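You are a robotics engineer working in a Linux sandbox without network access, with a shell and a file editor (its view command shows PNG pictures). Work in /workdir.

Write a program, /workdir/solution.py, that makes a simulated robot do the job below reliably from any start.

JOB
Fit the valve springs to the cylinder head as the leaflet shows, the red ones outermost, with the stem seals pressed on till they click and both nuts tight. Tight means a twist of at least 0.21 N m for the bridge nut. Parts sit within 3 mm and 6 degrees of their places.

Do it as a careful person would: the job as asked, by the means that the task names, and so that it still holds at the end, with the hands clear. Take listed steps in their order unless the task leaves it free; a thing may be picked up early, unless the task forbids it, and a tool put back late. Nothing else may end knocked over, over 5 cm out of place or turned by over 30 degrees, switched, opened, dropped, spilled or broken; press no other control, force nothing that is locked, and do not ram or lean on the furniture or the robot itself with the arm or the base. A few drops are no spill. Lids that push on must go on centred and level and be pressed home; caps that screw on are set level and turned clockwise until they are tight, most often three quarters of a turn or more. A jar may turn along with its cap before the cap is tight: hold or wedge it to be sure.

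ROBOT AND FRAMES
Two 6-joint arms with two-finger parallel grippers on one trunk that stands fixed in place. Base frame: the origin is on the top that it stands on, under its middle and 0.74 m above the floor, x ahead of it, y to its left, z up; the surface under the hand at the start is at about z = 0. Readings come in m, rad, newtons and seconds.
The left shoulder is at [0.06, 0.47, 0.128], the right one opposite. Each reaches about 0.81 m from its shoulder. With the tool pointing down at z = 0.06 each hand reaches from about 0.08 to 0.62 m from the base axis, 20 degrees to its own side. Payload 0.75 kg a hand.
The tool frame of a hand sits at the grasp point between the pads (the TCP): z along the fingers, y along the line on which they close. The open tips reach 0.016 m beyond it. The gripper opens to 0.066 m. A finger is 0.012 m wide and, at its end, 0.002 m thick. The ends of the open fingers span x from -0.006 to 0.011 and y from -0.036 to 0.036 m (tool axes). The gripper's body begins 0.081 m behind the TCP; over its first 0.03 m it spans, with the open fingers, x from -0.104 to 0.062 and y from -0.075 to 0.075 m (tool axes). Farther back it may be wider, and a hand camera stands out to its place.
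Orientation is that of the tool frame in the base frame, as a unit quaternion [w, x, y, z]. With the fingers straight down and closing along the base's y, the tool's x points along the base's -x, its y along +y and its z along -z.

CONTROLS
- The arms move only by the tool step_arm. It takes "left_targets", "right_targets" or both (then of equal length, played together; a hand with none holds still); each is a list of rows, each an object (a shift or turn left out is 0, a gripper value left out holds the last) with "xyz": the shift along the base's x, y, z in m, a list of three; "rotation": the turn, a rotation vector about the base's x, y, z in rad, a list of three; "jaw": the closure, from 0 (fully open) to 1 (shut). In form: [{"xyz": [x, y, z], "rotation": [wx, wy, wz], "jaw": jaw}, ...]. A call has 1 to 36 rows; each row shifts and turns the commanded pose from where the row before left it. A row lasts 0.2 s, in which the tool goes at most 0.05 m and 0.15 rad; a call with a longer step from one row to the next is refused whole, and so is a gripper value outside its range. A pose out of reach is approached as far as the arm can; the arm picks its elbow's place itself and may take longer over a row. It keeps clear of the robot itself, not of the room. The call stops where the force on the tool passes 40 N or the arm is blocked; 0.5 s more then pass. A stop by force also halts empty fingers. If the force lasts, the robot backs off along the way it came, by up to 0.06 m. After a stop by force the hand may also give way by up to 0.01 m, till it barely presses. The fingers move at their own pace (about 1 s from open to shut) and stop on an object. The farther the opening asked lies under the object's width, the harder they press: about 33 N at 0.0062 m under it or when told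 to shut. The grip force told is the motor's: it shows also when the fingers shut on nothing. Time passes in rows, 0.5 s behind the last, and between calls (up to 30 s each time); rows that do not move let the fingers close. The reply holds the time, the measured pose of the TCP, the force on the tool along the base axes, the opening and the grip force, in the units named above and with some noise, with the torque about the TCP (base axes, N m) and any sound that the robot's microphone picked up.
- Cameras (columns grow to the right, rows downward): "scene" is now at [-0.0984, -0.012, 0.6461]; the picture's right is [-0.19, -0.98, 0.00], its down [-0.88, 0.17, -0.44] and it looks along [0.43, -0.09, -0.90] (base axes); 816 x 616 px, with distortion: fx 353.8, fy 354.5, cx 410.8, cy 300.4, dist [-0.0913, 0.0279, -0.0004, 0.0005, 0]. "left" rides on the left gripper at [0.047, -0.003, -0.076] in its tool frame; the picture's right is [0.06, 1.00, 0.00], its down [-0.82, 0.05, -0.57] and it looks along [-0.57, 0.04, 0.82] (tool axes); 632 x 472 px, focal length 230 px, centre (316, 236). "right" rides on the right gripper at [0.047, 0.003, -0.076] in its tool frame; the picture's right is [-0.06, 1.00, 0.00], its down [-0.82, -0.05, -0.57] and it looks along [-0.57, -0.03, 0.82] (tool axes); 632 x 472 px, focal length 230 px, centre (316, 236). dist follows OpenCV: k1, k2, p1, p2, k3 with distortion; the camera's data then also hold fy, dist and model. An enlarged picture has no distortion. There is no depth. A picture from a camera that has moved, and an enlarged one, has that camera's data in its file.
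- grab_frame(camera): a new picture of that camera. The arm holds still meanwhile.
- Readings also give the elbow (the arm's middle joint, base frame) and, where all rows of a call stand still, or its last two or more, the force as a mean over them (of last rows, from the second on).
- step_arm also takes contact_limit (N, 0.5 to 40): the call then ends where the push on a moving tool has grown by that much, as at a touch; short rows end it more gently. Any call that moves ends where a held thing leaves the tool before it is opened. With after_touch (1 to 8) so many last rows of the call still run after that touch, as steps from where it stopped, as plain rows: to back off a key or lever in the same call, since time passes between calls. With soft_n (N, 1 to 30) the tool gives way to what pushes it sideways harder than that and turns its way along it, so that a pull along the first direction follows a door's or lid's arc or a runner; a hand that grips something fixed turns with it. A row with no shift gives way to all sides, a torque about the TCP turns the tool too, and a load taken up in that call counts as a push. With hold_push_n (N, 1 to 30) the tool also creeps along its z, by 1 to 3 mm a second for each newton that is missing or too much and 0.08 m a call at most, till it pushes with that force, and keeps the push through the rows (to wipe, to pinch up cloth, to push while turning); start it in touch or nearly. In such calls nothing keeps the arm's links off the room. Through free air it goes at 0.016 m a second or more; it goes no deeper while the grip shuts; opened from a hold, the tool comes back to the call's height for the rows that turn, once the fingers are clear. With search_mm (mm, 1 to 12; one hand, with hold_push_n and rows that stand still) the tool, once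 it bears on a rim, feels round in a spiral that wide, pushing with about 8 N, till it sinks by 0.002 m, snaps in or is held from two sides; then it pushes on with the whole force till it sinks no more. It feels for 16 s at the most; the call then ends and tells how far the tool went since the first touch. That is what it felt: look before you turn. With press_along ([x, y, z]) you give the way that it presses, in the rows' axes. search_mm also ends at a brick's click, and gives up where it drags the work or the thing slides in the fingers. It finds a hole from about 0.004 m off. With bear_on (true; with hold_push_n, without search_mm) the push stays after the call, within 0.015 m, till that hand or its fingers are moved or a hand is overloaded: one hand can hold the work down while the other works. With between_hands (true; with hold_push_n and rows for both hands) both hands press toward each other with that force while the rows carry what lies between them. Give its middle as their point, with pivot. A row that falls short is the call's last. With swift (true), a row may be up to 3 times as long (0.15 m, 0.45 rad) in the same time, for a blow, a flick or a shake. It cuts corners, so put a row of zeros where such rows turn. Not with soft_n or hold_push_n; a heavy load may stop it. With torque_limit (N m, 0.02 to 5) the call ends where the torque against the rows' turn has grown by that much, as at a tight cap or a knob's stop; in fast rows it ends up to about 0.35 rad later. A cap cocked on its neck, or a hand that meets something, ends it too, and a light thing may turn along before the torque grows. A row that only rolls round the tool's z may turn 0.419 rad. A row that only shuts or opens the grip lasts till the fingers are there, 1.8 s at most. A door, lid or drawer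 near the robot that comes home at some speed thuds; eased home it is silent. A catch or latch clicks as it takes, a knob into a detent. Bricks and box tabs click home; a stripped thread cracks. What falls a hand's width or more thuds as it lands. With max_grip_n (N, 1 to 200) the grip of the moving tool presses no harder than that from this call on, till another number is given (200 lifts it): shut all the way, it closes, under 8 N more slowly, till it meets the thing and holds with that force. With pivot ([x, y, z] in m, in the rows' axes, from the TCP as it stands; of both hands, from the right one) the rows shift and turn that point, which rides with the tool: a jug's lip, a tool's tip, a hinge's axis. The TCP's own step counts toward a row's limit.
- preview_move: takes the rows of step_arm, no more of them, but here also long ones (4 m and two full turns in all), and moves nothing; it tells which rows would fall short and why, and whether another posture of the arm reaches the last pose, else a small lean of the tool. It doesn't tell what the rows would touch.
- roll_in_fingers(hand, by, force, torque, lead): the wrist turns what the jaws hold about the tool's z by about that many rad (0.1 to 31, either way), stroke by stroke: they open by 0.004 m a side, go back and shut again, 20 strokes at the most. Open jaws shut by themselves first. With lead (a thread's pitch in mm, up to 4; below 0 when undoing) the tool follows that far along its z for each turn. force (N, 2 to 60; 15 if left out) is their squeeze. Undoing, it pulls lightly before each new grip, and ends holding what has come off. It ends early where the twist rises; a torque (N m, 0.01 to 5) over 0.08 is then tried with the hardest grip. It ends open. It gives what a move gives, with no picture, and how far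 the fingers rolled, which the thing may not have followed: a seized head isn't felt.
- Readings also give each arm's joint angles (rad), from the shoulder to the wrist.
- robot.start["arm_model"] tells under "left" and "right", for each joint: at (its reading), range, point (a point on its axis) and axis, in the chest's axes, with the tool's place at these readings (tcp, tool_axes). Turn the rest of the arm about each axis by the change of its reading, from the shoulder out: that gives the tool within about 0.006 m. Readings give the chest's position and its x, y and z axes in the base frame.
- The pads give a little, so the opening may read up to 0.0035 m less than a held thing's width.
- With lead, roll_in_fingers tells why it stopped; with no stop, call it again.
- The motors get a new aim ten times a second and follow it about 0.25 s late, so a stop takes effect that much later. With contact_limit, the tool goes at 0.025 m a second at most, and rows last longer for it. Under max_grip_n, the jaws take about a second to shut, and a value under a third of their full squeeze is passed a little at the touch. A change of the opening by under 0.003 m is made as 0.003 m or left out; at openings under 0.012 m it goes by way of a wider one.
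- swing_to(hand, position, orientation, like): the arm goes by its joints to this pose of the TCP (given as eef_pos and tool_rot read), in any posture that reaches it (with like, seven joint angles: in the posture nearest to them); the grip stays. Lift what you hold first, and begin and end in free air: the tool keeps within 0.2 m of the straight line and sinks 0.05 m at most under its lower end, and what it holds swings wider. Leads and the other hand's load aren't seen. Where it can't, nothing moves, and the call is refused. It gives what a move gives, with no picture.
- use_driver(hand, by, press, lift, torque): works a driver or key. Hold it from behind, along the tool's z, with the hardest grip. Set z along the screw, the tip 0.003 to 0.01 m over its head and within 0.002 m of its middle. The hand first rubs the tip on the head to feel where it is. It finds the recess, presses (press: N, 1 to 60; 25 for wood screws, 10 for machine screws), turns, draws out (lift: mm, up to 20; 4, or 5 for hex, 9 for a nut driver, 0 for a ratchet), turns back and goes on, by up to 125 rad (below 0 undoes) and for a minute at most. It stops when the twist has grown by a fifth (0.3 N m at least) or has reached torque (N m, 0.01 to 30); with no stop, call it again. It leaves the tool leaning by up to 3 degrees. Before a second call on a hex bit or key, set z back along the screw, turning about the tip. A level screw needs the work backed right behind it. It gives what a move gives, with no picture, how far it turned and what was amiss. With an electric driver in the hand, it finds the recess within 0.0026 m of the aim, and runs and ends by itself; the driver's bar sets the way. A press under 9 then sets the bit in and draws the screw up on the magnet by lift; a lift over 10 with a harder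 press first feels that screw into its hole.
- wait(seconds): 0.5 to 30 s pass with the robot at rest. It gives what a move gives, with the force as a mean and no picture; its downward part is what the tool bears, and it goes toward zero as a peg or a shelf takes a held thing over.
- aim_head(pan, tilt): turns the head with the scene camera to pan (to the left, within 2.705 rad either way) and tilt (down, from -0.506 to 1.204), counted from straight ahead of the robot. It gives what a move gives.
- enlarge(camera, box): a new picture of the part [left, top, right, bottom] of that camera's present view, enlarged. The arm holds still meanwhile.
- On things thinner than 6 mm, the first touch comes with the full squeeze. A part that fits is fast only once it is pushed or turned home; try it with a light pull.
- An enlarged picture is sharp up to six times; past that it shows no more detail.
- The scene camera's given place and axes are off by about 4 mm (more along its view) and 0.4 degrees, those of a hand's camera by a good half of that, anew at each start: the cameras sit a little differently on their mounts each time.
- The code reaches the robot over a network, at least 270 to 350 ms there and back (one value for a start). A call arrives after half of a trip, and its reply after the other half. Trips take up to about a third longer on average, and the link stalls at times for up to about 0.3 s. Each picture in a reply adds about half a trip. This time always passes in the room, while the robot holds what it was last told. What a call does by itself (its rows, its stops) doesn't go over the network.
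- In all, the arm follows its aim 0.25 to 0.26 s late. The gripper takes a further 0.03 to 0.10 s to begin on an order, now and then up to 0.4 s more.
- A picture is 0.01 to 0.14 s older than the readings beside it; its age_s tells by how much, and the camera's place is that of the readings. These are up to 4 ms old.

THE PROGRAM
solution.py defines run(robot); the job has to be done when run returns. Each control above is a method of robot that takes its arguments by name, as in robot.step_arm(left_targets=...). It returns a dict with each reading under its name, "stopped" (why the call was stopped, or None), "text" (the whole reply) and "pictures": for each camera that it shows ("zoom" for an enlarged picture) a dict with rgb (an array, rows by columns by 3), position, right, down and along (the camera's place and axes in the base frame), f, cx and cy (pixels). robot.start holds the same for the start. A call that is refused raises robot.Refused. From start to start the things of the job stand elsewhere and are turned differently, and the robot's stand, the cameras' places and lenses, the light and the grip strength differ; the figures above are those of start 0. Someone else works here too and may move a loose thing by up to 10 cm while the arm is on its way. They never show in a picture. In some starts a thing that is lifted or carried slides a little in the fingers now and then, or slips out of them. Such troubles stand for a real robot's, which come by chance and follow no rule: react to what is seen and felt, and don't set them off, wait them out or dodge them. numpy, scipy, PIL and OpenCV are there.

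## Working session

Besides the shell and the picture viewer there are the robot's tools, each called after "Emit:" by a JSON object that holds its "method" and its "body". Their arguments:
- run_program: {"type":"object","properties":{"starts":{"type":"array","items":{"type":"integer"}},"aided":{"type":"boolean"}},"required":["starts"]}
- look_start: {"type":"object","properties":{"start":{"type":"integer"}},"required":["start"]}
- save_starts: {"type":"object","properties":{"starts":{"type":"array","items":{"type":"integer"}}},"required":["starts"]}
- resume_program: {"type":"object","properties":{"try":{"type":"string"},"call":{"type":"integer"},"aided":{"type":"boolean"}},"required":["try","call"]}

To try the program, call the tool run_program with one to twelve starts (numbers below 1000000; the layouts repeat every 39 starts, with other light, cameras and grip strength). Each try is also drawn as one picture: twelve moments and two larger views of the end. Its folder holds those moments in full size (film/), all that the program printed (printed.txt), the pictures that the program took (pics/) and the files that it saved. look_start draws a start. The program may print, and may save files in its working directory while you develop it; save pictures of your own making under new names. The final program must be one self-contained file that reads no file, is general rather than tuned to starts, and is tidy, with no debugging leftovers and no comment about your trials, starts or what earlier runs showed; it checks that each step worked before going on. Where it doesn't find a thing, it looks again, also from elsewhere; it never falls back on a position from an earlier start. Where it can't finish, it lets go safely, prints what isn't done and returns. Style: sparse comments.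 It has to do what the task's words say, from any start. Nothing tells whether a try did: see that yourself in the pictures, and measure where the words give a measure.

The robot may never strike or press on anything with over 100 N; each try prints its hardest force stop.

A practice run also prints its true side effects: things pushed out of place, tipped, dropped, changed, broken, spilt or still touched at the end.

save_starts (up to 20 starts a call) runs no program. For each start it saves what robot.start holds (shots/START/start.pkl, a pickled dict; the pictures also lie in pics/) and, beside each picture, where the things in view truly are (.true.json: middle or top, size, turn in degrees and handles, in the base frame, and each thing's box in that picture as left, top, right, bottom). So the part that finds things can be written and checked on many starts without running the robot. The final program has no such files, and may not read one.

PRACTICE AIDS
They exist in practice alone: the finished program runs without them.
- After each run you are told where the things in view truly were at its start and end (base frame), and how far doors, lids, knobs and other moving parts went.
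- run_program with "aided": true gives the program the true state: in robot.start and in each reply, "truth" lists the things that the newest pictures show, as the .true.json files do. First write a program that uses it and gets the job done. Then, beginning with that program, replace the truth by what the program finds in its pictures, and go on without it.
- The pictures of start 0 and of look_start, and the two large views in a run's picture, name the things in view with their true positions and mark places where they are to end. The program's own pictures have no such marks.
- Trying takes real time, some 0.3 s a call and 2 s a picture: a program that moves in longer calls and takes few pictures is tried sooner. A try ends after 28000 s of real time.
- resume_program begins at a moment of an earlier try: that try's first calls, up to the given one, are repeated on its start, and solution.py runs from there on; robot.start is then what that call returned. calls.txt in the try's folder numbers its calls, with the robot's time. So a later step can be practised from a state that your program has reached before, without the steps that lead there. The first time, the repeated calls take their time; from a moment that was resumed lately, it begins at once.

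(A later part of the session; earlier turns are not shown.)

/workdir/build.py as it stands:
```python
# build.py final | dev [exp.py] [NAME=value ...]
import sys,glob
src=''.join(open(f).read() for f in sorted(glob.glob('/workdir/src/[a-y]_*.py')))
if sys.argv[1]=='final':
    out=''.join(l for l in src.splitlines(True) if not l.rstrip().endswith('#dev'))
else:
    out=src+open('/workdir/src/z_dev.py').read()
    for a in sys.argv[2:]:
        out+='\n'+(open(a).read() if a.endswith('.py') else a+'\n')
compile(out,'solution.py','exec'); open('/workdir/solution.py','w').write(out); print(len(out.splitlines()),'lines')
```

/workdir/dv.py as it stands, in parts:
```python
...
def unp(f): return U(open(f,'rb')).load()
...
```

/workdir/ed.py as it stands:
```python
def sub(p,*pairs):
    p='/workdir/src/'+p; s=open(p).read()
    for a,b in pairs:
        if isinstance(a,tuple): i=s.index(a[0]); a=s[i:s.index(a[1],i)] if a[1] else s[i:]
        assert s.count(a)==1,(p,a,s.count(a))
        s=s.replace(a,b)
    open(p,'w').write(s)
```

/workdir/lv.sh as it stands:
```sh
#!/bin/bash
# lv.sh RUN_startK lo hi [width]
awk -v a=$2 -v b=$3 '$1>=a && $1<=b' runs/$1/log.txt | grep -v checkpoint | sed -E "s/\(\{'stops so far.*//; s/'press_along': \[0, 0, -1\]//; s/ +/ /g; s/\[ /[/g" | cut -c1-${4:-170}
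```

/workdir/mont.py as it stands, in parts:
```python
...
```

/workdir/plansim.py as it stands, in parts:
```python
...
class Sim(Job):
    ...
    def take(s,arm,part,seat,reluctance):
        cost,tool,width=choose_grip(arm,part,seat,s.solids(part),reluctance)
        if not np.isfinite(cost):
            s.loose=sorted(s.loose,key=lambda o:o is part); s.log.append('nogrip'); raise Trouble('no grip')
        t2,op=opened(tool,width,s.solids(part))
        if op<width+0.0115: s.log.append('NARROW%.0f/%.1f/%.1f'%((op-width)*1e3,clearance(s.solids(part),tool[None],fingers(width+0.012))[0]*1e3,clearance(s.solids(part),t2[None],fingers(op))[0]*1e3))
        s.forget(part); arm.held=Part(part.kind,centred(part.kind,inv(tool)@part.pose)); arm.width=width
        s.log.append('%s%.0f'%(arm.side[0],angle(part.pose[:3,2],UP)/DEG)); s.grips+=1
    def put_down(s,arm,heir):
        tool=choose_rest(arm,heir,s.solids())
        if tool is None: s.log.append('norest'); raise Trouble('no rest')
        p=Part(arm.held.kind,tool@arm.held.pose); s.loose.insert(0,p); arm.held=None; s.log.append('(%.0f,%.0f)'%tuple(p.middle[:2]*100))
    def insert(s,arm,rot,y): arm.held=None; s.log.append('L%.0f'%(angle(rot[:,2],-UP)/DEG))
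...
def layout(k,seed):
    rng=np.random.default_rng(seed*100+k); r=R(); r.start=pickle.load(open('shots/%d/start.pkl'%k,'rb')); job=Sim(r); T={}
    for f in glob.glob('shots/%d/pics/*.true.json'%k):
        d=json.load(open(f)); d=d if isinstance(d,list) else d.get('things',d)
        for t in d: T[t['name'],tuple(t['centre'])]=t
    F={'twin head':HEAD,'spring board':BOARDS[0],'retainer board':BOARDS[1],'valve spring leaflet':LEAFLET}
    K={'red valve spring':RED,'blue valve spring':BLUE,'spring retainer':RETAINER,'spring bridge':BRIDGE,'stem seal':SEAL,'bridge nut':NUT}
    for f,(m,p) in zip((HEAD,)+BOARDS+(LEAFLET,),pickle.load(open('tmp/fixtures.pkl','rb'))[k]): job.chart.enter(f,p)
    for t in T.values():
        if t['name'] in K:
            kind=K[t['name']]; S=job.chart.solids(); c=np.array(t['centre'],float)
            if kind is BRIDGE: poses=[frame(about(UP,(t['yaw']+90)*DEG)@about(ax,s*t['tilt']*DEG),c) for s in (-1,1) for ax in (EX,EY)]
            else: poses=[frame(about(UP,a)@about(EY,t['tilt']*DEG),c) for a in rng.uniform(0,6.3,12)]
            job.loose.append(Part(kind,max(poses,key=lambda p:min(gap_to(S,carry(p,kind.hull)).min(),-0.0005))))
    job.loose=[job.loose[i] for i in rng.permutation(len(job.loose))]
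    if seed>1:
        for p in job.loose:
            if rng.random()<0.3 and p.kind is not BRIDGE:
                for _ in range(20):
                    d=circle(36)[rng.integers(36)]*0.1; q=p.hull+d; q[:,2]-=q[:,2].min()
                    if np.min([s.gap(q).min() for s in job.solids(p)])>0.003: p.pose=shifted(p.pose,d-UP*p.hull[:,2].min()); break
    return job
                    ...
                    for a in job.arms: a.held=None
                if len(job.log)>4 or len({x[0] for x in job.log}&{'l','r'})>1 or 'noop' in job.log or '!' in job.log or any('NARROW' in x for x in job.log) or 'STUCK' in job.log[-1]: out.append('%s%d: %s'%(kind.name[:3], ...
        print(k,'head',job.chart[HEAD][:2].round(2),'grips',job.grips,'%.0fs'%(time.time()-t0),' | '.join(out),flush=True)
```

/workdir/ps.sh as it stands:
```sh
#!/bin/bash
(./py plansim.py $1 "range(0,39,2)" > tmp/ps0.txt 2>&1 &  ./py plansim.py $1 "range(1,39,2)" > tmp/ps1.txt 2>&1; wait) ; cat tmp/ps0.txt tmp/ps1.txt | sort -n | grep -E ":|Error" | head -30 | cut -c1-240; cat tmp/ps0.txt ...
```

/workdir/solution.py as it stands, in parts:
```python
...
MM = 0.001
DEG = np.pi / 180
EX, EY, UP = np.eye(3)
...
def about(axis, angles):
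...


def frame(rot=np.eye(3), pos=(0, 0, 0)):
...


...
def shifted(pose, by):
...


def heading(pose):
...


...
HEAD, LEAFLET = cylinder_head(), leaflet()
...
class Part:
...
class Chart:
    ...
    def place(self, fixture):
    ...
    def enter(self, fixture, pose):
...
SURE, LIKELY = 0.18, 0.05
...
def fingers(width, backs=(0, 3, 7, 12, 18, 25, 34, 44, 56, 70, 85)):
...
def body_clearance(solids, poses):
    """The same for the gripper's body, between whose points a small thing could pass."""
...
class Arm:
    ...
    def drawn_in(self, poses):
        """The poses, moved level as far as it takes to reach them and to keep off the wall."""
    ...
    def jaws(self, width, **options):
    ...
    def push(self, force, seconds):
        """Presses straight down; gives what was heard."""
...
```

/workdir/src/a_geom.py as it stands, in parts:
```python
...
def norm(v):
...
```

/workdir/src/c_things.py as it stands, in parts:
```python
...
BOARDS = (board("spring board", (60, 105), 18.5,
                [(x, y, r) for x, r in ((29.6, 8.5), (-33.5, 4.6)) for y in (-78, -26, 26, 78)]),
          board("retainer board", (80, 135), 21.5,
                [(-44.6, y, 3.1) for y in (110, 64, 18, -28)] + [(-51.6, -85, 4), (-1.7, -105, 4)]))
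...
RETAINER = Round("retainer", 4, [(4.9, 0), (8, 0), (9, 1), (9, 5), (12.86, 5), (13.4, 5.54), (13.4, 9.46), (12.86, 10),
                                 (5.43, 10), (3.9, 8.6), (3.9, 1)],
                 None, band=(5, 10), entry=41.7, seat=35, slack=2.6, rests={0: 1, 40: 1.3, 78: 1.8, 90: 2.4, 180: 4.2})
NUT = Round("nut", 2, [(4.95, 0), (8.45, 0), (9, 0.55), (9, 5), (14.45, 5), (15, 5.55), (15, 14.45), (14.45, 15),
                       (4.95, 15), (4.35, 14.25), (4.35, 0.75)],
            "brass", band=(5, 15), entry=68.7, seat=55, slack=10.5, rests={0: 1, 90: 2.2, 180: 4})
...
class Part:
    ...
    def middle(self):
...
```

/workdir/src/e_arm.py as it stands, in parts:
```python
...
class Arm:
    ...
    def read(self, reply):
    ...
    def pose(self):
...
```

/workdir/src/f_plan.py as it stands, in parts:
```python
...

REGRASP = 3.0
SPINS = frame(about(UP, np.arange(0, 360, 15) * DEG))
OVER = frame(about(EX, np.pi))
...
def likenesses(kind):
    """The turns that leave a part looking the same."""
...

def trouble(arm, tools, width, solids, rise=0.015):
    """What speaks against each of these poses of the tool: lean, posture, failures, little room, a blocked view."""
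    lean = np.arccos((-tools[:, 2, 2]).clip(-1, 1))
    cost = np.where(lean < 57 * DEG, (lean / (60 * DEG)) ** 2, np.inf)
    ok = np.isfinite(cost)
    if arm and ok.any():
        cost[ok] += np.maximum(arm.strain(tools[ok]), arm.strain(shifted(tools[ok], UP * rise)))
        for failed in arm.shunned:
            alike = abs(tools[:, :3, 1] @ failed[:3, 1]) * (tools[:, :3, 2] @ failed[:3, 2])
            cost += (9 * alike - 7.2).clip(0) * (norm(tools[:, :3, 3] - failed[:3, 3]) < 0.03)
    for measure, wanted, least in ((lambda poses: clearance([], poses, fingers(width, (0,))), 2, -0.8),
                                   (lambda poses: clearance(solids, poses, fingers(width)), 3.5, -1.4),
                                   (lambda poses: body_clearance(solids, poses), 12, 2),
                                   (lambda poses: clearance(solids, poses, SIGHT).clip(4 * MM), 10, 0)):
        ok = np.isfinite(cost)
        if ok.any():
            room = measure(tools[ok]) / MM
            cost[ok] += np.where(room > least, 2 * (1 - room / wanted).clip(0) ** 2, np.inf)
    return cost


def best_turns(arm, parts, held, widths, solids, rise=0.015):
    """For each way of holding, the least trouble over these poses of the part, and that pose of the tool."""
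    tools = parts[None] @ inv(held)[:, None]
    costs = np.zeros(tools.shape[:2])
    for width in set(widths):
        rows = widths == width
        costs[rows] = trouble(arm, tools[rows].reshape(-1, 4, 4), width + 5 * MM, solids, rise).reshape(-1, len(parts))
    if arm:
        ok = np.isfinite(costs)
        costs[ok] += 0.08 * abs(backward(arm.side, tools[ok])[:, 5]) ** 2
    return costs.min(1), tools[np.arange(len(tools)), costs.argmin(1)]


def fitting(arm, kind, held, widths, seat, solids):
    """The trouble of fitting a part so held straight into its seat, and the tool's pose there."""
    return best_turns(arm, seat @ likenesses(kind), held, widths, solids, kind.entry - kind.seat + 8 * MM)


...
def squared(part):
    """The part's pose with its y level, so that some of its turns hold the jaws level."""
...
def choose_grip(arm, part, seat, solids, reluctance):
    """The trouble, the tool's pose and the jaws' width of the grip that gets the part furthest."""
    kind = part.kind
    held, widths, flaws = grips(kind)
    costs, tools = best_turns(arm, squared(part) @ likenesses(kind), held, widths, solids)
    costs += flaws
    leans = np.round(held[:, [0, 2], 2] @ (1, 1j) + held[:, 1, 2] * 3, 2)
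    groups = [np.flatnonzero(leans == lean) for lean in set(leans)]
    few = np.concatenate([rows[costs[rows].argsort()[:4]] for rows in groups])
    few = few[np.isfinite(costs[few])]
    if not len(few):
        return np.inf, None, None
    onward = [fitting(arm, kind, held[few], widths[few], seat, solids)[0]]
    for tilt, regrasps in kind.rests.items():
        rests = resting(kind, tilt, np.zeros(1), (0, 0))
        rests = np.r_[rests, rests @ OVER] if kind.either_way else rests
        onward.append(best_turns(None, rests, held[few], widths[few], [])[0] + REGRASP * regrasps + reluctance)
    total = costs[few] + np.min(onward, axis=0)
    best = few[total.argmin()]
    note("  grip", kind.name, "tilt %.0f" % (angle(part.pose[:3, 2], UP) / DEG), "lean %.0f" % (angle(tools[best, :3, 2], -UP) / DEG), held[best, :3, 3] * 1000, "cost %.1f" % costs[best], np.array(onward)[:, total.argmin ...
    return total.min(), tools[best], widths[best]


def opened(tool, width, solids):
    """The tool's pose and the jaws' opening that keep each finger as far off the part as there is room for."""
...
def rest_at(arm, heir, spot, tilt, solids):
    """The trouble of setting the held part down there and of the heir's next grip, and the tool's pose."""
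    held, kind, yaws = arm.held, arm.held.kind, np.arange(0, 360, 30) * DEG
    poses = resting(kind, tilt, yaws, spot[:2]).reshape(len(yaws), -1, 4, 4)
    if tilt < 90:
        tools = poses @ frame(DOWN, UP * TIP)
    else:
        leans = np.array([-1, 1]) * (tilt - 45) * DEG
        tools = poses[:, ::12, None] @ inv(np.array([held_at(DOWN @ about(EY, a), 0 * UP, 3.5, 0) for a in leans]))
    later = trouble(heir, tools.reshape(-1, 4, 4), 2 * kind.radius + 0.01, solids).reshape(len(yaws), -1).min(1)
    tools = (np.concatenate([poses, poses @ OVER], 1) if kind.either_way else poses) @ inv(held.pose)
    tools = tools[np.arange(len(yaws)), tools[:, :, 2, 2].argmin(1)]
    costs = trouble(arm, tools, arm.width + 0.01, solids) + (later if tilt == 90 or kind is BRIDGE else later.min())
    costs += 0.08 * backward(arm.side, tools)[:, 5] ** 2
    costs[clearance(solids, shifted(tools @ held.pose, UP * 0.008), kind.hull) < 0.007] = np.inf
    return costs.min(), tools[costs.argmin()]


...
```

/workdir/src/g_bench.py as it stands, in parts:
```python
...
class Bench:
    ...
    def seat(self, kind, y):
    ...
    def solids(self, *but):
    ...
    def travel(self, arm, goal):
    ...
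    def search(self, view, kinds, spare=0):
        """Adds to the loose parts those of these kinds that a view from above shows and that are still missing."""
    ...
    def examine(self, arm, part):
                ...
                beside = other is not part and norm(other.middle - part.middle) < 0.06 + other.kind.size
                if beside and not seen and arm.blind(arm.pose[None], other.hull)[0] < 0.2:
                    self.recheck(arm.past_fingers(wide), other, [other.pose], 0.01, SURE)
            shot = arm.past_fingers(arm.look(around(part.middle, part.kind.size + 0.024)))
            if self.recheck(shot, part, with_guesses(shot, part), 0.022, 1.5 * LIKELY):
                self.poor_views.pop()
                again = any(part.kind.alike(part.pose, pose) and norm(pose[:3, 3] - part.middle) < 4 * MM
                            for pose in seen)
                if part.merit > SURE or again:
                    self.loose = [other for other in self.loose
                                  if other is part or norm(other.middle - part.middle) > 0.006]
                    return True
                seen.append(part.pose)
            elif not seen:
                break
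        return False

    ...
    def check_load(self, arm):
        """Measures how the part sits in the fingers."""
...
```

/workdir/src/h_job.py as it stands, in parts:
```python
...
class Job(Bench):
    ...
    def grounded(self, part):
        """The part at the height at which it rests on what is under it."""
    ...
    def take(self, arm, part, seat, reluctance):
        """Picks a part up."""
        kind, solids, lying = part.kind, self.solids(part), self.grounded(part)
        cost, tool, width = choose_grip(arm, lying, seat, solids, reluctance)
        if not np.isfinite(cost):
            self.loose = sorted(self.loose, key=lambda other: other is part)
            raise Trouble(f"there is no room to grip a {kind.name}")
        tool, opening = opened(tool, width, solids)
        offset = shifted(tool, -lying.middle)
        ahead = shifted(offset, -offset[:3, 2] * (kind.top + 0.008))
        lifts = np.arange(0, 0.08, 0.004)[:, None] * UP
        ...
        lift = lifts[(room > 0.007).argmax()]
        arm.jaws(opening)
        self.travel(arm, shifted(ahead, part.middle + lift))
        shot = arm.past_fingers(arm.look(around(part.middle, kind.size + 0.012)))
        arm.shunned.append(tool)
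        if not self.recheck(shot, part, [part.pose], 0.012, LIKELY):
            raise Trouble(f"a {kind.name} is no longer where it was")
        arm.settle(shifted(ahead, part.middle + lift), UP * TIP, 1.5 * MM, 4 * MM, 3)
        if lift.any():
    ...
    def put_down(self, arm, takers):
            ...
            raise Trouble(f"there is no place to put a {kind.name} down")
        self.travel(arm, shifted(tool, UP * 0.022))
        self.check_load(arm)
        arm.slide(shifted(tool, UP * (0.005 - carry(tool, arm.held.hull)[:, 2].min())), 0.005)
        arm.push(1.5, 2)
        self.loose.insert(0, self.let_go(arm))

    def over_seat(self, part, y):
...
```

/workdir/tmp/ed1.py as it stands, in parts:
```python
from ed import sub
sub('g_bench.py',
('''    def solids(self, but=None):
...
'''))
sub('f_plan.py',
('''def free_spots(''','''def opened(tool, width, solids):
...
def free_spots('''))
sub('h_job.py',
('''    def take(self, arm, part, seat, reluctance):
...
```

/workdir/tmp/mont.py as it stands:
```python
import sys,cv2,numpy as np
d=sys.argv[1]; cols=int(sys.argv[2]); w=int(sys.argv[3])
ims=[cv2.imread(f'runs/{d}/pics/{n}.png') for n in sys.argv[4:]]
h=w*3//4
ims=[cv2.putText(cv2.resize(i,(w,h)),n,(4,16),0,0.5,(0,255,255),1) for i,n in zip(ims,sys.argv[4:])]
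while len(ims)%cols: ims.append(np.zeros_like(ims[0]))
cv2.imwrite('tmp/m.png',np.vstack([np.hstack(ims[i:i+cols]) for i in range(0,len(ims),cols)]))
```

```bash
cd /workdir; grep -nE "found (ret|bri|nut)|grip (ret|bri|nut)|first|TROUBLE|plays|##### advance (ret|bri|nut)|recheck retainer.*t[1-9][0-9]" runs/035_start89/log.txt | cut -c1-140 | head -50; ./lv.sh 035_start86 366 380 150;  grep -c plays runs/035_start*/log.txt
```

```text
38:  41    66   found bridge 0.48 [390.4 -178.5 16.0] t4
47:  41    66   found nut 0.38 [275.7 -256.8 21.8] t1
48:  41    66   found nut 0.38 [276.0 -320.6 21.8] t1
49:  41    66   found retainer 0.48 [177.6 -218.1 5.6] t2
50:  41    66   found retainer 0.45 [158.0 -326.9 5.5] t1
51:  41    66   found retainer 0.42 [379.8 -357.0 5.4] t1
52:  41    66   found retainer 0.07 [227.8 226.2 11.7] t68
396: 265   472   recheck retainer 0.05 [228.3 233.7 13.7] t66 moved [0.48 7.54 2.  ]
489: 328   569 ##### advance retainer 75 attempt 0
497: 333   580   grip retainer tilt 0 lean 23 [ 4.46  0.   14.11] cost 0.4 [0.1 3.2 4.  inf inf inf]
537: 361   621 ##### advance retainer 25 attempt 0
544: 365   628   grip retainer tilt 3 lean 15 [ 4.15  0.   14.21] cost 0.7 [0.1 3.1 4.1 inf inf inf]
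582: 391   674 ##### advance retainer -25 attempt 0
589: 395   681   grip retainer tilt 1 lean 0 [ 3.5  0.  14.3] cost 0.0 [0.  3.  4.3 inf inf inf]
625: 419   713 ##### advance retainer -75 attempt 0
632: 424   725   recheck retainer 0.03 [234.8 202.9 16.7] t41 moved [  7.02 -23.28   5.06]
638: 439   732   found retainer 0.10 [163.2 179.1 19.6] t31
639: 439   732   found retainer 0.08 [224.2 -25.9 8.0] t150
644: 443   752   recheck retainer 0.08 [174.7 191.2 3.3] t67 moved [ 11.5  12.1 -16.3]
648: 446   757   recheck retainer 0.10 [158.0 174.8 -1.2] t68 moved [-16.63 -16.41  -4.47]
652: 449   762   recheck retainer 0.09 [156.1 173.6 2.0] t65 moved [-1.95 -1.22  3.23]
654: 449   762 TROUBLE there is no room to grip a retainer
658: 452   769 ##### advance retainer -75 attempt 1
664: 457   780   recheck retainer 0.02 [230.2 -1.4 5.7] t61 moved [ 5.99 24.51 -2.31]
670: 472   789   found retainer 0.07 [191.2 22.4 81.9] t50
674: 476   809   recheck retainer 0.09 [174.6 13.0 78.4] t93 moved [-16.59  -9.39  -3.54]
677: 479   814   recheck retainer 0.09 [162.7 -12.8 81.8] t93 moved [-11.85 -25.83   3.45]
680: 482   819   recheck retainer 0.07 [159.7 -7.4 80.4] t99 moved [-3.    5.38 -1.44]
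690: 490   838   recheck retainer 0.06 [162.8 175.8 1.9] t117 moved [-10.14  -0.92   1.36]
698: 497   855   found retainer 0.10 [284.6 -91.2 23.0] t44
699: 497   855   found retainer 0.08 [231.1 -199.5 24.2] t63
704: 501   864   recheck retainer 0.09 [292.5 -88.9 -0.1] t63 moved [  7.86   2.34 -23.12]
713: 507   877   recheck retainer 0.07 [294.6 -67.5 15.9] t61 moved [-0.95  7.26 16.52]
718: 511   885   recheck retainer 0.04 [226.0 -204.8 40.5] t82 moved [-5.08 -5.31 16.29]
722: 515   897   found retainer 0.07 [195.3 26.8 73.7] t92
723: 515   897   found retainer 0.06 [338.2 -126.4 25.6] t78
728: 520   912   recheck retainer 0.04 [172.1 22.8 51.5] t104 moved [-23.15  -3.99 -22.22]
732: 524   919   recheck retainer 0.03 [340.0 -132.3 14.4] t80 moved [  1.82  -5.91 -11.17]
735: 527   925   found retainer 0.09 [166.3 -86.4 20.7] t155
736: 527   925   found retainer 0.08 [169.8 -75.3 37.8] t18
740: 530   932   recheck retainer 0.09 [181.9 -59.5 21.5] t39 moved [ 12.13  15.8  -16.31]
741: 531   932   recheck retainer 0.09 [178.0 -90.4 12.5] t114 moved [11.66 -4.05 -8.18]
745: 534   936   recheck retainer 0.07 [167.4 -76.2 0.5] t28 moved [-10.57  14.22 -12.02]
753: 541   946   recheck retainer 0.09 [162.3 -58.4 29.7] t93 moved [-7.53 16.89 -8.09]
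756: 544   952   recheck retainer 0.05 [183.8 -46.3 27.4] t86 moved [21.54 12.1  -2.36]
759: 547   957   recheck retainer 0.12 [172.7 -45.8 26.1] t94 moved [10.42 12.58 -3.62]
762: 550   965   found retainer 0.31 [364.8 -260.5 8.0] t30
763: 550   965   found retainer 0.11 [297.2 -85.4 19.7] t11
767: 554   972   recheck retainer 0.38 [364.7 -260.7 8.9] t32 moved [-0.04 -0.17  0.95]
769: 554   972   grip retainer tilt 32 lean 17 [ 4.15  0.   14.21] cost 0.1 [0.1 3.7 4.7 inf inf inf]
 366 648 > step r 6 [0. 0. 0.] {'hold_push_n': 3.0, } pos [238.3 -29.2 130.4] F [0.8 0.9 5. ] w 25.3 
 367 648 sight head 0.68 7 [-0.07 -0.49 -0.1 0.16 0.12 -0.04]
 368 648 recheck retainer 0.39 [226.6 -23.1 112.7] t1 moved [-0. -0.09 0.02]
 368 648 held [1.13 -0.09 16.55] [0.5 0.03 -0.87] width 25.3
 368 648 over seat [0.49 0.05 0.68] tilt 1.1
 369 650 > step r 1 [0. 0. 0.] 0.43484848484848493 pos [238.1 -29. 130.5] F [1.1 1.4 0.7] w 37.4 
 370 653 > step r 8 [-0.3 0.4 50.7] pos [240. -29.4 165. ] F [0.8 -0.1 -2.5] w 37.4 
 371 653 sight head 0.64 7 [0.02 -0.2 0.31 0.11 0.05 -0.05]
 372 653 TRUTH spring retainer [0.225, -0.024, 0.112] tilt 0
 372 653 recheck retainer 0.55 [226.3 -22.9 113.2] t6 moved [0.19 0.22 1.24]
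 372 653 over seat [0.22 0.23 1.24] tilt 5.7
 372 653 TROUBLE a retainer does not sit right
 373 656 > step l 1 [0. 0. 0.] 0.3833333333333334 pos [253.5 465.2 299.8] F [0.9 0.4 2. ] w 40.6 
 374 657 > step r 1 [0. 0. 0.] 0.3727272727272727 pos [239.7 -29.1 166.6] F [0.6 1.7 -0.9] w 41.3 
 375 659 > step r 5 [0.2 0.4 19.8] pos [239. -30. 197.2] F [-4. -6.6 -1.7] w 41.3 
 375 659 ##### advance retainer 25 attempt 1
 376 661 > step r 1 [0. 0. 0.] 0.24242424242424243 pos [238.9 -29.1 197. ] F [2.6 4.3 2. ] w 50.3 
 377 665 > step r 14 [-28. -27.7 -19.9] pos [212.9 -56.2 171.2] F [2.3 6. 0. ] w 50.3 
 378 665 sight head 0.64 7 [0.42 0.25 0.54 0.06 -0.02 0.06]
 379 665 recheck retainer 0.39 [226.2 -22.9 112.7] t1 moved [-0.04 0.03 -0.57]
 379 665 over seat [0.18 0.26 0.67] tilt 0.7
 379 665 ##### advance retainer -25 attempt 0
 380 667 > step r 1 [0. 0. 0.] 0.24242424242424243 pos [212.9 -56.5 171.4] F [2.1 3. -0.3] w 50.3 
runs/035_start86/log.txt:0
runs/035_start87/log.txt:0
runs/035_start89/log.txt:0
runs/035_start90/log.txt:1
runs/035_start91/log.txt:0
runs/035_start94/log.txt:4
runs/035_start95/log.txt:0
runs/035_start99/log.txt:0
```

```bash
cd /workdir; grep -n "def lying_about" -A60 src/d_chart.py | head -110; grep -n "LIKELY\b.*=" src/*.py | head -3; ls runs/035_start89/pics | head -30 | tr '\n' ' '; ./py tmp/mont.py 035_start89 1 1100 $(ls runs/035_start89/pics | grep "scene.png" | sed -n 2p | sed s/.png//)
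```

```text
184:def lying_about(view, coarse, kind, solids, count):
185-    """Up to count parts of this kind in a view from above; each is then left out of the coarse view."""
186-    found, rest = [], coarse.copy()
187-    for _ in range(count + 5):
188-        pixel = spot(rest, kind)
189-        if pixel is None or sum(part.merit > SURE for part in found) >= count:
190-            break
191-        line = rest.at_height(pixel, np.arange(0.13, -0.003, -0.002)[:, None])
192-        point = line[(gap_to(solids, line - UP * kind.top) < 0).argmax()]
193-        part = recognise(view, kind, [frame(rot, point) for rot in kind.guesses(rest.ray(pixel))], kind.span, solids, 4)
194-        along = np.arange(-30, 31)[:, None] * MM * unit(part.middle - view.eye)
195-        part.pose = shifted(part.pose, rested(part, solids, along, 8 * MM))
196-        rest.hide(point + circle(12) * kind.radius)
197-        if part.merit > LIKELY and all(norm(part.middle - other.middle) > kind.top for other in found):
198-            found.append(part)
199-            rest.hide(part.hull, 2)
200-    found = sorted(found, key=lambda part: -part.merit)[:count]
201-    for part in found:
202-        coarse.hide(part.hull, 2)
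203-        view.hide(part.hull)
204-    return found
src/d_chart.py:88:SURE, LIKELY = 0.18, 0.05
000_left.json 000_left.png 000_right.json 000_right.png 000_scene.json 000_scene.png 005_scene.json 005_scene.png 006_zoom.json 006_zoom.png 007_zoom.json 007_zoom.png 008_zoom.json 008_zoom.png 009_zoom.json 009_zoom.png 010_zoom.json 010_zoom.png 011_zoom.json 011_zoom.png 012_zoom.json 012_zoom.png 013_zoom.json 013_zoom.png 014_zoom.json 014_zoom.png 015_zoom.json 015_zoom.png 017_zoom.json 017_zoom.png 
```

View /workdir/tmp/m.png

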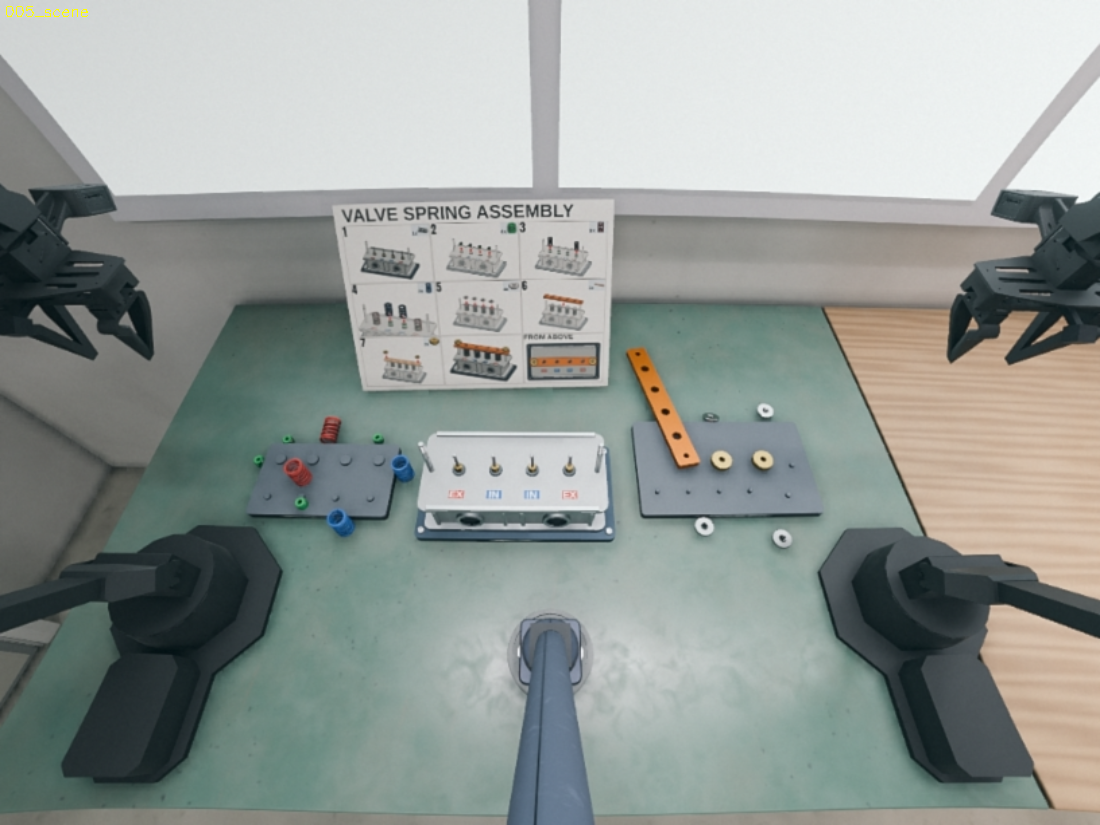

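```bash
cd /workdir; cat > tmp/weak.py <<'E'
import glob,re,sys
n=0
for f in sorted(glob.glob('runs/0*_start*/log.txt')):
    if int(f[5:8])<20: continue
    L=open(f).read().split('\n'); last=[]
    for i,l in enumerate(L):
        m=re.search(r'recheck ([a-z ]+) ([\d.]+) (\[.*?\]) t(\d+)',l)
        if m: last.append((m.group(1),float(m.group(2)),m.group(3),m.group(4)))
        if ('  grip ' in l or 'no room to grip' in l) and last and '  grip ' not in L[i-1]:
            n+=1
            if last[-1][1]<0.2:
                nxt=next((x for x in L[i:i+30] if 'closed' in x or 'TROUBLE' in x),'')
                print(f[5:-8],l[:5],[x[1] for x in last[-3:]],last[-1],nxt[11:60])
print(n)
E
./py tmp/weak.py; sed -n 88,183p src/d_chart.py
```

```text
022_start1  156  [0.3, 0.08, 0.17] ('seal', 0.17, '[71.1 -160.3 7.8]', '90')   closed 14.4 force [ 0.9 -3.   0. ]
022_start13  229  [0.08, 0.12, 0.18] ('seal', 0.18, '[414.6 159.7 7.7]', '89')   closed 14.5 force [ 2.7 -2.8 -0.4]
022_start13  248  [0.33, 0.25, 0.18] ('seal', 0.18, '[150.3 159.6 8.1]', '90')   closed 14.5 force [ 1.4 -5.5 -0.2]
022_start2  148  [0.18, 0.1, 0.19] ('seal', 0.19, '[377.4 128.3 6.8]', '1')   closed 14.2 force [ 1.2 -0.1  3.8]
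023_start29  540  [0.23, 0.32, 0.18] ('nut', 0.18, '[313.1 -423.5 16.6]', '90')   closed 28.8 force [ 1.1 -1.5  1.6]
023_start31  465  [0.56, 0.12, 0.19] ('bridge', 0.19, '[427.9 -494.0 19.5]', '3')   closed 33.7 force [-0.5 -0.6  2.8]
023_start31  527  [0.08, 0.16, 0.11] ('nut', 0.11, '[297.5 -467.7 21.2]', '1')   closed 28.6 force [0.8 0.5 3.8]
024_start25  533  [0.36, 0.16, 0.15] ('nut', 0.15, '[309.6 -306.8 21.6]', '0')   closed 28.4 force [-0.1 -1.   1. ]
024_start36  523  [0.31, 0.15, 0.13] ('nut', 0.13, '[264.0 -469.3 21.8]', '0')   closed 28.8 force [-1.2  0.3 -0.4]
026_start18  561  [0.24, 0.23, 0.19] ('nut', 0.19, '[94.8 41.9 14.7]', '90')   closed 28.3 force [-0.2 -3.4 -0.2]
026_start19  132  [0.14, 0.06, 0.16] ('seal', 0.16, '[139.1 -130.6 7.7]', '90')   closed 14.4 force [-1.2 -2.9 -0.2]
026_start32  479  [0.45, 0.12, 0.12] ('nut', 0.12, '[396.6 -366.9 21.8]', '1')   closed 28.6 force [-3.1 -0.8  0.1]
029_start37  549  [0.27, 0.13, 0.13] ('nut', 0.13, '[309.4 -279.5 21.5]', '0')   closed 28.2 force [1.7 0.3 3.5]
029_start49  197  [0.39, 0.22, 0.18] ('seal', 0.18, '[109.3 254.9 8.0]', '90')   closed 14.5 force [ 0.5 -0.1  2.1]
029_start49  575  [0.22, 0.24, 0.18] ('nut', 0.18, '[409.6 -440.8 15.4]', '90')   closed 28.3 force [0.1 0.2 0.2]
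035_start89  449  [0.08, 0.1, 0.09] ('retainer', 0.09, '[156.1 173.6 2.0]', '65') TROUBLE there is no room to grip a retainer
035_start95  522  [0.39, 0.11, 0.17] ('nut', 0.17, '[380.6 -458.9 8.2]', '0')   closed 28.3 force [ 4.  -0.3 -0.8]
803
SURE, LIKELY = 0.18, 0.05
LEVEL = np.diag(1 / np.array([0.03, 0.03, 1e-4, 1e-4, 1e-4, 0.2]) ** 2)


def from_above(shots, pixel_size):
    """Joins pictures from one spot into a view straight down on the table."""
    eye, size = shots[0].eye, (int(1.36 / pixel_size), int(0.88 / pixel_size))
    centre = (0.68 - eye[1]) / pixel_size, (0.74 - eye[0]) / pixel_size
    rgb, weight = np.zeros(size[::-1] + (3,), np.uint8), np.zeros(size[::-1], np.float32)
    for shot in shots:
        view = shot.redrawn(np.c_[-EY, -EX, -UP], eye[2] / pixel_size, centre, size)
        share = np.minimum(cv2.distanceTransform(view.clear, cv2.DIST_L2, 3), 60)
        rgb, weight = cv2.blendLinear(rgb, view.rgb, weight, share), weight + share
    view.rgb = rgb
    view.clear = cv2.erode((weight > 0.5).astype(np.uint8), np.ones((9, 9)))
    return view


def locate(view, fixture, around, span):
    """A fixture's place in a view from above, and how well it agrees."""
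    coarse, fine = view.scaled(2.2 * MM), view.scaled(0.8 * MM)
    poses = [frame(turn(UP * a * DEG), (*around, fixture.height)) for a in range(-30, 31, 2)]
    found = []
    for _, pose in sweep(coarse, fixture.rough, poses, int(span / 0.0022), 0.8, True)[:3]:
        poses = [pose @ frame(turn(UP * a * DEG)) for a in (-1, 0, 1)]
        pose = sweep(fine, fixture.shape, poses, 14, 1.0, True)[0][1]
        pose, _ = fit(fine, fixture.shape, pose, (4, 3, 2), LEVEL)
        found.append((agreement(fine, fixture.shape, pose, 2), pose))
    return max(found, key=lambda item: item[0])


def judged(view, close, kind, pose):
    merit = agreement(close, kind.detail, pose) * explained(close, kind.detail, pose, kind.hull)
    return Part(kind, pose, merit * (filled(view, kind.shape, pose) if kind.shape.tint else 1))


def close_up(shot, kind, point):
    native = norm(point - shot.eye) * (unit(point - shot.eye) @ shot.pose[:3, 2]) ** 1.5 / shot.f
    half = (1.5 if isinstance(kind, Spring) else 1.3) * kind.size
    return shot.facing(point, max(kind.detail.grain, 0.7 * native), half)


def recognise(shot, kind, poses, span, solids, tries):
    """The part that best explains the picture, starting from these poses and up to span beside them."""
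    view = shot.facing(np.mean([pose[:3, 3] for pose in poses], 0), kind.pixel, span + 1.3 * kind.size)
    solids = [solid for solid in solids if solid.gap(poses[0][:3, 3]) < 0.08]

    def refined(pose, vary=True):
        close, part = close_up(shot, kind, pose[:3, 3]), Part(kind, pose)
        for solid in solids:
            if solid.may_hide(part, shot.eye):
                close.hide(solid.corners, 2)
        fits = [fit(close, kind.detail, variant, (4, 2.5, 2, 1.5, 1.5), spread(0.006, 0.2))[0]
                for variant in (kind.variants(view, close, pose) if vary else [pose])]
        return [judged(view, close, kind, fitted) for fitted in fits]

    def same(a, b):
        return kind.alike(a, b) and norm(view.pixels(a[:3, 3]) - view.pixels(b[:3, 3])) < 8

    def rank(part):
        return part.merit * (1.15 if abs(np.sin(2 * angle(part.pose[:3, 2], UP))) < 0.15 else 1)

    tried, found = [], refined(poses[0], False)
    for _, pose in itertools.chain.from_iterable(
            sweep(view, kind.shape, some, int(span / kind.pixel), level=span > 0.03, colour=colour)
            for some, colour in ((poses[:1], 1.5), (poses[:1], 0), (poses, 1.5))):
        if len(tried) >= tries or any(part.merit > kind.certain for part in found):
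            break
        if not any(same(pose, other) for other in tried):
            tried.append(pose)
            found += refined(pose)
    best = max(found, key=rank)
    return best if best.merit > kind.certain else max([best] + refined(best.pose), key=rank)


def rested(part, solids, shifts, doubt):
    """The shift, of those given, that best lets the part lie on what is there."""
    hull = part.hull[::2]
    near = [solid for solid in solids if solid.gap(part.middle) < part.kind.size + norm(shifts).max()]
    gaps = gap_to(near, hull + shifts[:, None]).min(1)
    below = gap_to(near, np.r_[part.middle[:2], hull[:, 2].min()] + shifts)
    return shifts[(abs(gaps) / (0.3 * MM) + below.clip(0) / (2 * MM) + (norm(shifts) / doubt) ** 2).argmin()]


def spot(view, kind):
    """Where in the view a part of this kind most likely lies: by its colour and by edges that run all ways."""
    blur = 0.7 * kind.radius * view.f / view.eye[2]
    ways = view.slopes[..., 1:] * view.clear[..., None]
    both = cv2.GaussianBlur(np.dstack([norm(ways), ways]), (0, 0), blur)
    mark = both[..., 0] - norm(both[..., 1:])
    if kind.shape.tint:
        blot = view.blot(kind.shape.tint, 7)
        mark *= cv2.GaussianBlur(blot, (0, 0), blur) - cv2.GaussianBlur(blot, (0, 0), 2.5 * blur)
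    return np.array(np.unravel_index(mark.argmax(), mark.shape)[::-1]) if mark.max() > 0.02 else None
```

```bash
cd /workdir; cat > tmp/ed2.py <<'E'
from ed import sub
sub('f_plan.py',
('''def trouble(arm, tools, width, solids, rise=0.015):
    """What speaks against each of these poses of the tool: lean, posture, failures, little room, a blocked view."""
''','''def trouble(arm, tools, width, solids, rise=0.015, lead=0.0):
    """What speaks against each of these poses of the tool: lean, posture, failures, little room, a blocked view.

    The tool gets there from rise above, or from lead back along its fingers.
    """
    def body_room(poses):
        return np.min([body_clearance(solids, poses @ frame(pos=-UP * back)) for back in {0, lead}], axis=0)

'''),
('''                                   (lambda poses: body_clearance(solids, poses), 12, 2),
''','''                                   (body_room, 12, 2),
'''),
('''def best_turns(arm, parts, held, widths, solids, rise=0.015):''','''def best_turns(arm, parts, held, widths, solids, **way):'''),
('''        costs[rows] = trouble(arm, tools[rows].reshape(-1, 4, 4), width + 5 * MM, solids, rise).reshape(-1, len(parts))
''','''        costs[rows] = trouble(arm, tools[rows].reshape(-1, 4, 4), width + 5 * MM, solids, **way).reshape(-1, len(parts))
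'''),
('''solids, kind.entry - kind.seat + 8 * MM)''','''solids, rise=kind.entry - kind.seat + 8 * MM)'''),
('''squared(part) @ likenesses(kind), held, widths, solids)''','''squared(part) @ likenesses(kind), held, widths, solids, lead=kind.top + LEAD)'''),
('''REGRASP = 3.0
''','''REGRASP, LEAD = 3.0, 8 * MM
'''),
('''    later = trouble(heir, tools.reshape(-1, 4, 4), 2 * kind.radius + 0.01, solids).reshape(len(yaws), -1).min(1)
''','''    later = trouble(heir, tools.reshape(-1, 4, 4), 2 * kind.radius + 0.01, solids, lead=kind.top + LEAD)
    later = later.reshape(len(yaws), -1).min(1)
'''))
sub('h_job.py',
('(kind.top + 0.008))','(kind.top + LEAD))'),
('''        arm.jaws(opening)
        self.travel(arm, shifted(ahead''','''        arm.shunned.append(tool)
        arm.jaws(opening)
        self.travel(arm, shifted(ahead'''),
('''        arm.shunned.append(tool)
        if not self.recheck''','''        if not self.recheck'''),
('''        self.travel(arm, shifted(tool, UP * 0.022))
        self.check_load(arm)
''','''        arm.shunned.append(tool)
        self.travel(arm, shifted(tool, UP * 0.022))
        self.check_load(arm)
'''),
('''        arm.push(1.5, 2)
''','''        arm.push(1.5, 2)
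        arm.shunned.pop()
'''))
sub('g_bench.py',
('''                if part.merit > SURE or again:''','''                if part.merit > SURE or again and (part.kind.shape.tint or part.merit > 0.75 * SURE):'''))
s=open('/workdir/plansim.py').read()
s=s.replace("        t2,op=opened(","""        if body_clearance(s.solids(),arm.drawn_in((tool@frame(pos=-UP*(part.kind.top+LEAD)))[None]))[0]<0: s.log.append('NOROOM')
        t2,op=opened(""")
s=s.replace("        p=Part(arm.held.kind,tool@arm.held.pose)","""        if body_clearance(s.solids(),arm.drawn_in(shifted(tool,UP*0.022)[None]))[0]<0: s.log.append('NOROOM2')
        p=Part(arm.held.kind,tool@arm.held.pose)""")
s=s.replace("'NARROW' in x","'NOROOM' in x")
s=s.replace("    for t in T.values():\n        if t['name'] in K:","""    for t in T.values():
        if t['name'] in F and 'leaf' not in t['name']:
            f=F[t['name']]; old=job.chart.place(f); a=(t['yaw']+90)*DEG
            if f is not HEAD and np.cos(a-heading(old))<0: a+=np.pi
            job.chart.enter(f,frame(about(UP,a),np.r_[t['centre'][:2],f.height]))
    for t in T.values():
        if t['name'] in K:""")
open('/workdir/plansim.py','w').write(s)
E
./py tmp/ed2.py; ./py build.py final; awk 'length>120' solution.py; time ./ps.sh 1 | cut -c1-200
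```

```text
2047 lines
1 head [ 0.32 -0.05] grips 16 39s ret75: nogrip ! ! r0 L7 | ret-75: nogrip ! ! nogrip ! ! nogrip ! ! nogrip ! ! STUCK no grip
4 head [0.33 0.05] grips 18 29s red-75: NARROW8/-1.4/1.3 l90 (9,13) l90 L45 | ret25: r60 (11,10) l40 L23
9 head [ 0.32 -0.05] grips 16 22s sea-75: l180 (11,-10) r90 L45
12 head [ 0.32 -0.05] grips 17 24s sea-75: l180 (11,-10) r90 L45
19 head [ 0.32 -0.05] grips 17 24s sea-75: NARROW10/0.9/1.6 l180 (11,-10) r90 L45
28 head [ 0.22 -0.05] grips 16 21s sea-75: NARROW9/-0.0/1.1 l180 (41,44) l90 L53
30 head [ 0.27 -0.05] grips 17 19s sea25: NARROW8/-1.6/-0.0 l180 (42,39) l90 L53
31 head [ 0.32 -0.05] grips 16 26s ret75: r180 (11,10) l90 L53
35 head [ 0.32 -0.05] grips 17 25s sea-25: l180 (11,-10) r90 L45 | ret-75: NARROW10/0.8/1.6 r72 (9,-12) r40 L30
37 head [ 0.32 -0.05] grips 16 22s sea25: l180 (11,-10) r90 L45
     12 grips 15
     19 grips 16
      6 grips 17
      2 grips 18
real	7m17.692s
user	13m40.783s
sys	0m32.086s
```

```bash
cd /workdir; cat > tmp/t2.py <<E
from plansim import *
job=layout(1,1)
print([ (f.name,job.chart.place(f)[:2,3].round(3)) for f in job.chart.known])
for fix in (0,1):
    if fix: job.chart.enter(BOARDS[1],frame(pos=(0.365,-0.365,0)))
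    for p in job.loose:
        if p.kind is RETAINER: print(fix,p, 'cost %.1f'%choose_grip(job.arms[1],p,job.seat(RETAINER,-75),job.solids(p),0)[0])
job,n,_=unp('runs/035_start94/cp_adv_nut113_1.pkl'); arm=job.arms[1]
dv.note=print
for p in job.loose:
    if p.kind is NUT:
        c,t,w=choose_grip(arm,job.grounded(p),job.seat(NUT,113),job.solids(p),0); print(p,c,t[:3,2],body_clearance(job.solids(),np.array([t,t@frame(pos=-UP*0.0155)])))
E
./py tmp/t2.py; grep -E "overview retainer board" runs/032_start1/log.txt
```

```text
[('head', array([ 0.325, -0.05 ])), ('spring board', array([0.339, 0.236])), ('retainer board', array([ 0.372, -0.323])), ('leaflet', array([0.536, 0.031]))]
0 retainer 0.00 [368.0 -219.0 8.0] t28 cost inf
0 retainer 0.00 [290.0 -316.0 19.0] t0 cost 0.0
0 retainer 0.00 [478.0 -315.0 5.0] t0 cost 0.0
0 retainer 0.00 [302.0 -472.0 19.0] t0 cost 0.0
1 retainer 0.00 [368.0 -219.0 8.0] t28 cost inf
1 retainer 0.00 [290.0 -316.0 19.0] t0 cost 0.0
1 retainer 0.00 [478.0 -315.0 5.0] t0 cost 0.0
1 retainer 0.00 [302.0 -472.0 19.0] t0 cost 0.0
  grip nut tilt 90 lean 0 [1.  0.  7.3] cost 0.0 [inf inf 6.6 inf]
nut 0.27 [267.9 -373.0 15.7] t90 6.61880345210035 [-0.  0. -1.] [0.03 0.03]
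  grip nut tilt 0 lean 23 [ 4.457  0.    14.11 ] cost 0.3 [0.1 3.1 inf inf]
nut 0.15 [353.8 -438.3 21.6] t0 0.44985579384039337 [ 0.271  0.271 -0.924] [0.03 0.03]
  16     9 overview retainer board 0.53 [ 0.37 -0.36] 0.3
```

```bash
cd /workdir; grep -E "grip ret|TROUBLE|recheck retainer.*t[23][0-9]" runs/022_start1/log.txt | cut -c1-130; cat > tmp/t2.py <<E
from plansim import *
dv.note=print
for k in (1,118,40,79,157,196):
    job,n,_=unp('runs/032_start%d/cp_adv_seal75_0.pkl'%k); arm=job.arms[1]
    for p in job.loose:
        if p.kind is RETAINER and norm(p.middle[:2]-(0.368,-0.219))<0.02:
            c,t,w=choose_grip(arm,job.grounded(p),job.seat(RETAINER,-75),job.solids(p),0); print(k,p,p.pose[:3,2],c)
E
./py tmp/t2.py
```

```text
 327   667 TROUBLE a red spring is no longer where it was
 343   699 TROUBLE the left arm was stopped: stopped in row 5 (left hand): the force on the tool changed by as much as was asked; 
 354   722 TROUBLE the left arm was stopped: stopped in row 5 (left hand): the force on the tool passed its limit at 46 N (the rea
 453   894   grip retainer tilt 1 lean 8 [ 3.83  0.   14.28] cost 0.1 [0.  3.  4.2 inf inf inf]
 480   934   recheck retainer 0.39 [368.4 -218.4 9.0] t28 moved [5.33 0.24 0.31]
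 480   934   grip retainer tilt 28 lean 6 [ 4.46  0.   15.61] cost 0.1 [0.1 3.1 4.  inf inf inf]
 483   941   recheck retainer 0.31 [368.7 -218.0 8.5] t28 moved [ 0.22  0.46 -0.5 ]
 487   947   recheck retainer 0.34 [369.3 -218.9 37.0] t28 moved [ 0.67 -0.29 -0.41]
 510   978   grip retainer tilt 0 lean 0 [ 3.5  0.  14.3] cost 0.0 [0.  3.  4.3 inf inf inf]
 542  1022   grip retainer tilt 0 lean 0 [ 3.5  0.  14.3] cost 0.0 [0.  3.  4.3 inf inf inf]
 844  1748 TROUBLE a nut does not go down its stud
 965  2079 TROUBLE a nut does not go down its stud
1072  2395 TROUBLE a nut does not go down its stud
1187  2720 TROUBLE a nut does not go down its stud
1294  3036 TROUBLE a nut does not go down its stud
1404  3357 TROUBLE a nut does not go down its stud
1518  3682 TROUBLE a nut does not go down its stud
1630  4003 TROUBLE a nut does not go down its stud
1746  4331 TROUBLE a nut does not go down its stud
1860  4654 TROUBLE a nut does not go down its stud
  grip retainer tilt 28 lean 10 [-0.522  0.    13.783] cost 0.7 [0.5 3.4 3.9 5.9 8.  inf]
1 retainer 0.40 [363.2 -218.6 8.3] t28 [-0.066  0.461  0.885] 1.126345332489513
  grip retainer tilt 28 lean 10 [-0.522  0.    13.783] cost 0.6 [0.5 3.4 3.9 5.9 8.  inf]
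118 retainer 0.39 [363.5 -218.6 7.8] t28 [-0.072  0.459  0.885] 1.0186185606120581
  grip retainer tilt 28 lean 10 [-0.522  0.    13.783] cost 0.6 [0.5 3.4 3.9 5.9 8.  inf]
40 retainer 0.42 [362.4 -218.4 8.2] t28 [-0.06   0.458  0.887] 1.0500756473064
  grip retainer tilt 28 lean 9 [-0.522  0.    13.783] cost 0.6 [0.5 3.4 3.9 5.9 8.  inf]
79 retainer 0.44 [361.2 -219.4 8.5] t28 [-0.051  0.471  0.881] 1.0668875103179118
  grip retainer tilt 29 lean 9 [ 1.978  0.    13.783] cost 0.6 [0.5 3.6 3.9 5.9 8.  inf]
157 retainer 0.45 [362.5 -217.6 8.5] t29 [-0.047  0.476  0.878] 1.0939192868575793
  grip retainer tilt 28 lean 9 [-0.522  0.    13.783] cost 0.6 [0.5 3.4 3.9 5.9 8.  inf]
196 retainer 0.43 [362.8 -218.3 7.7] t28 [-0.055  0.471  0.88 ] 1.0238457461468016
```

```bash
cd /workdir; ./py build.py dev
```

```text
2168 lines
```

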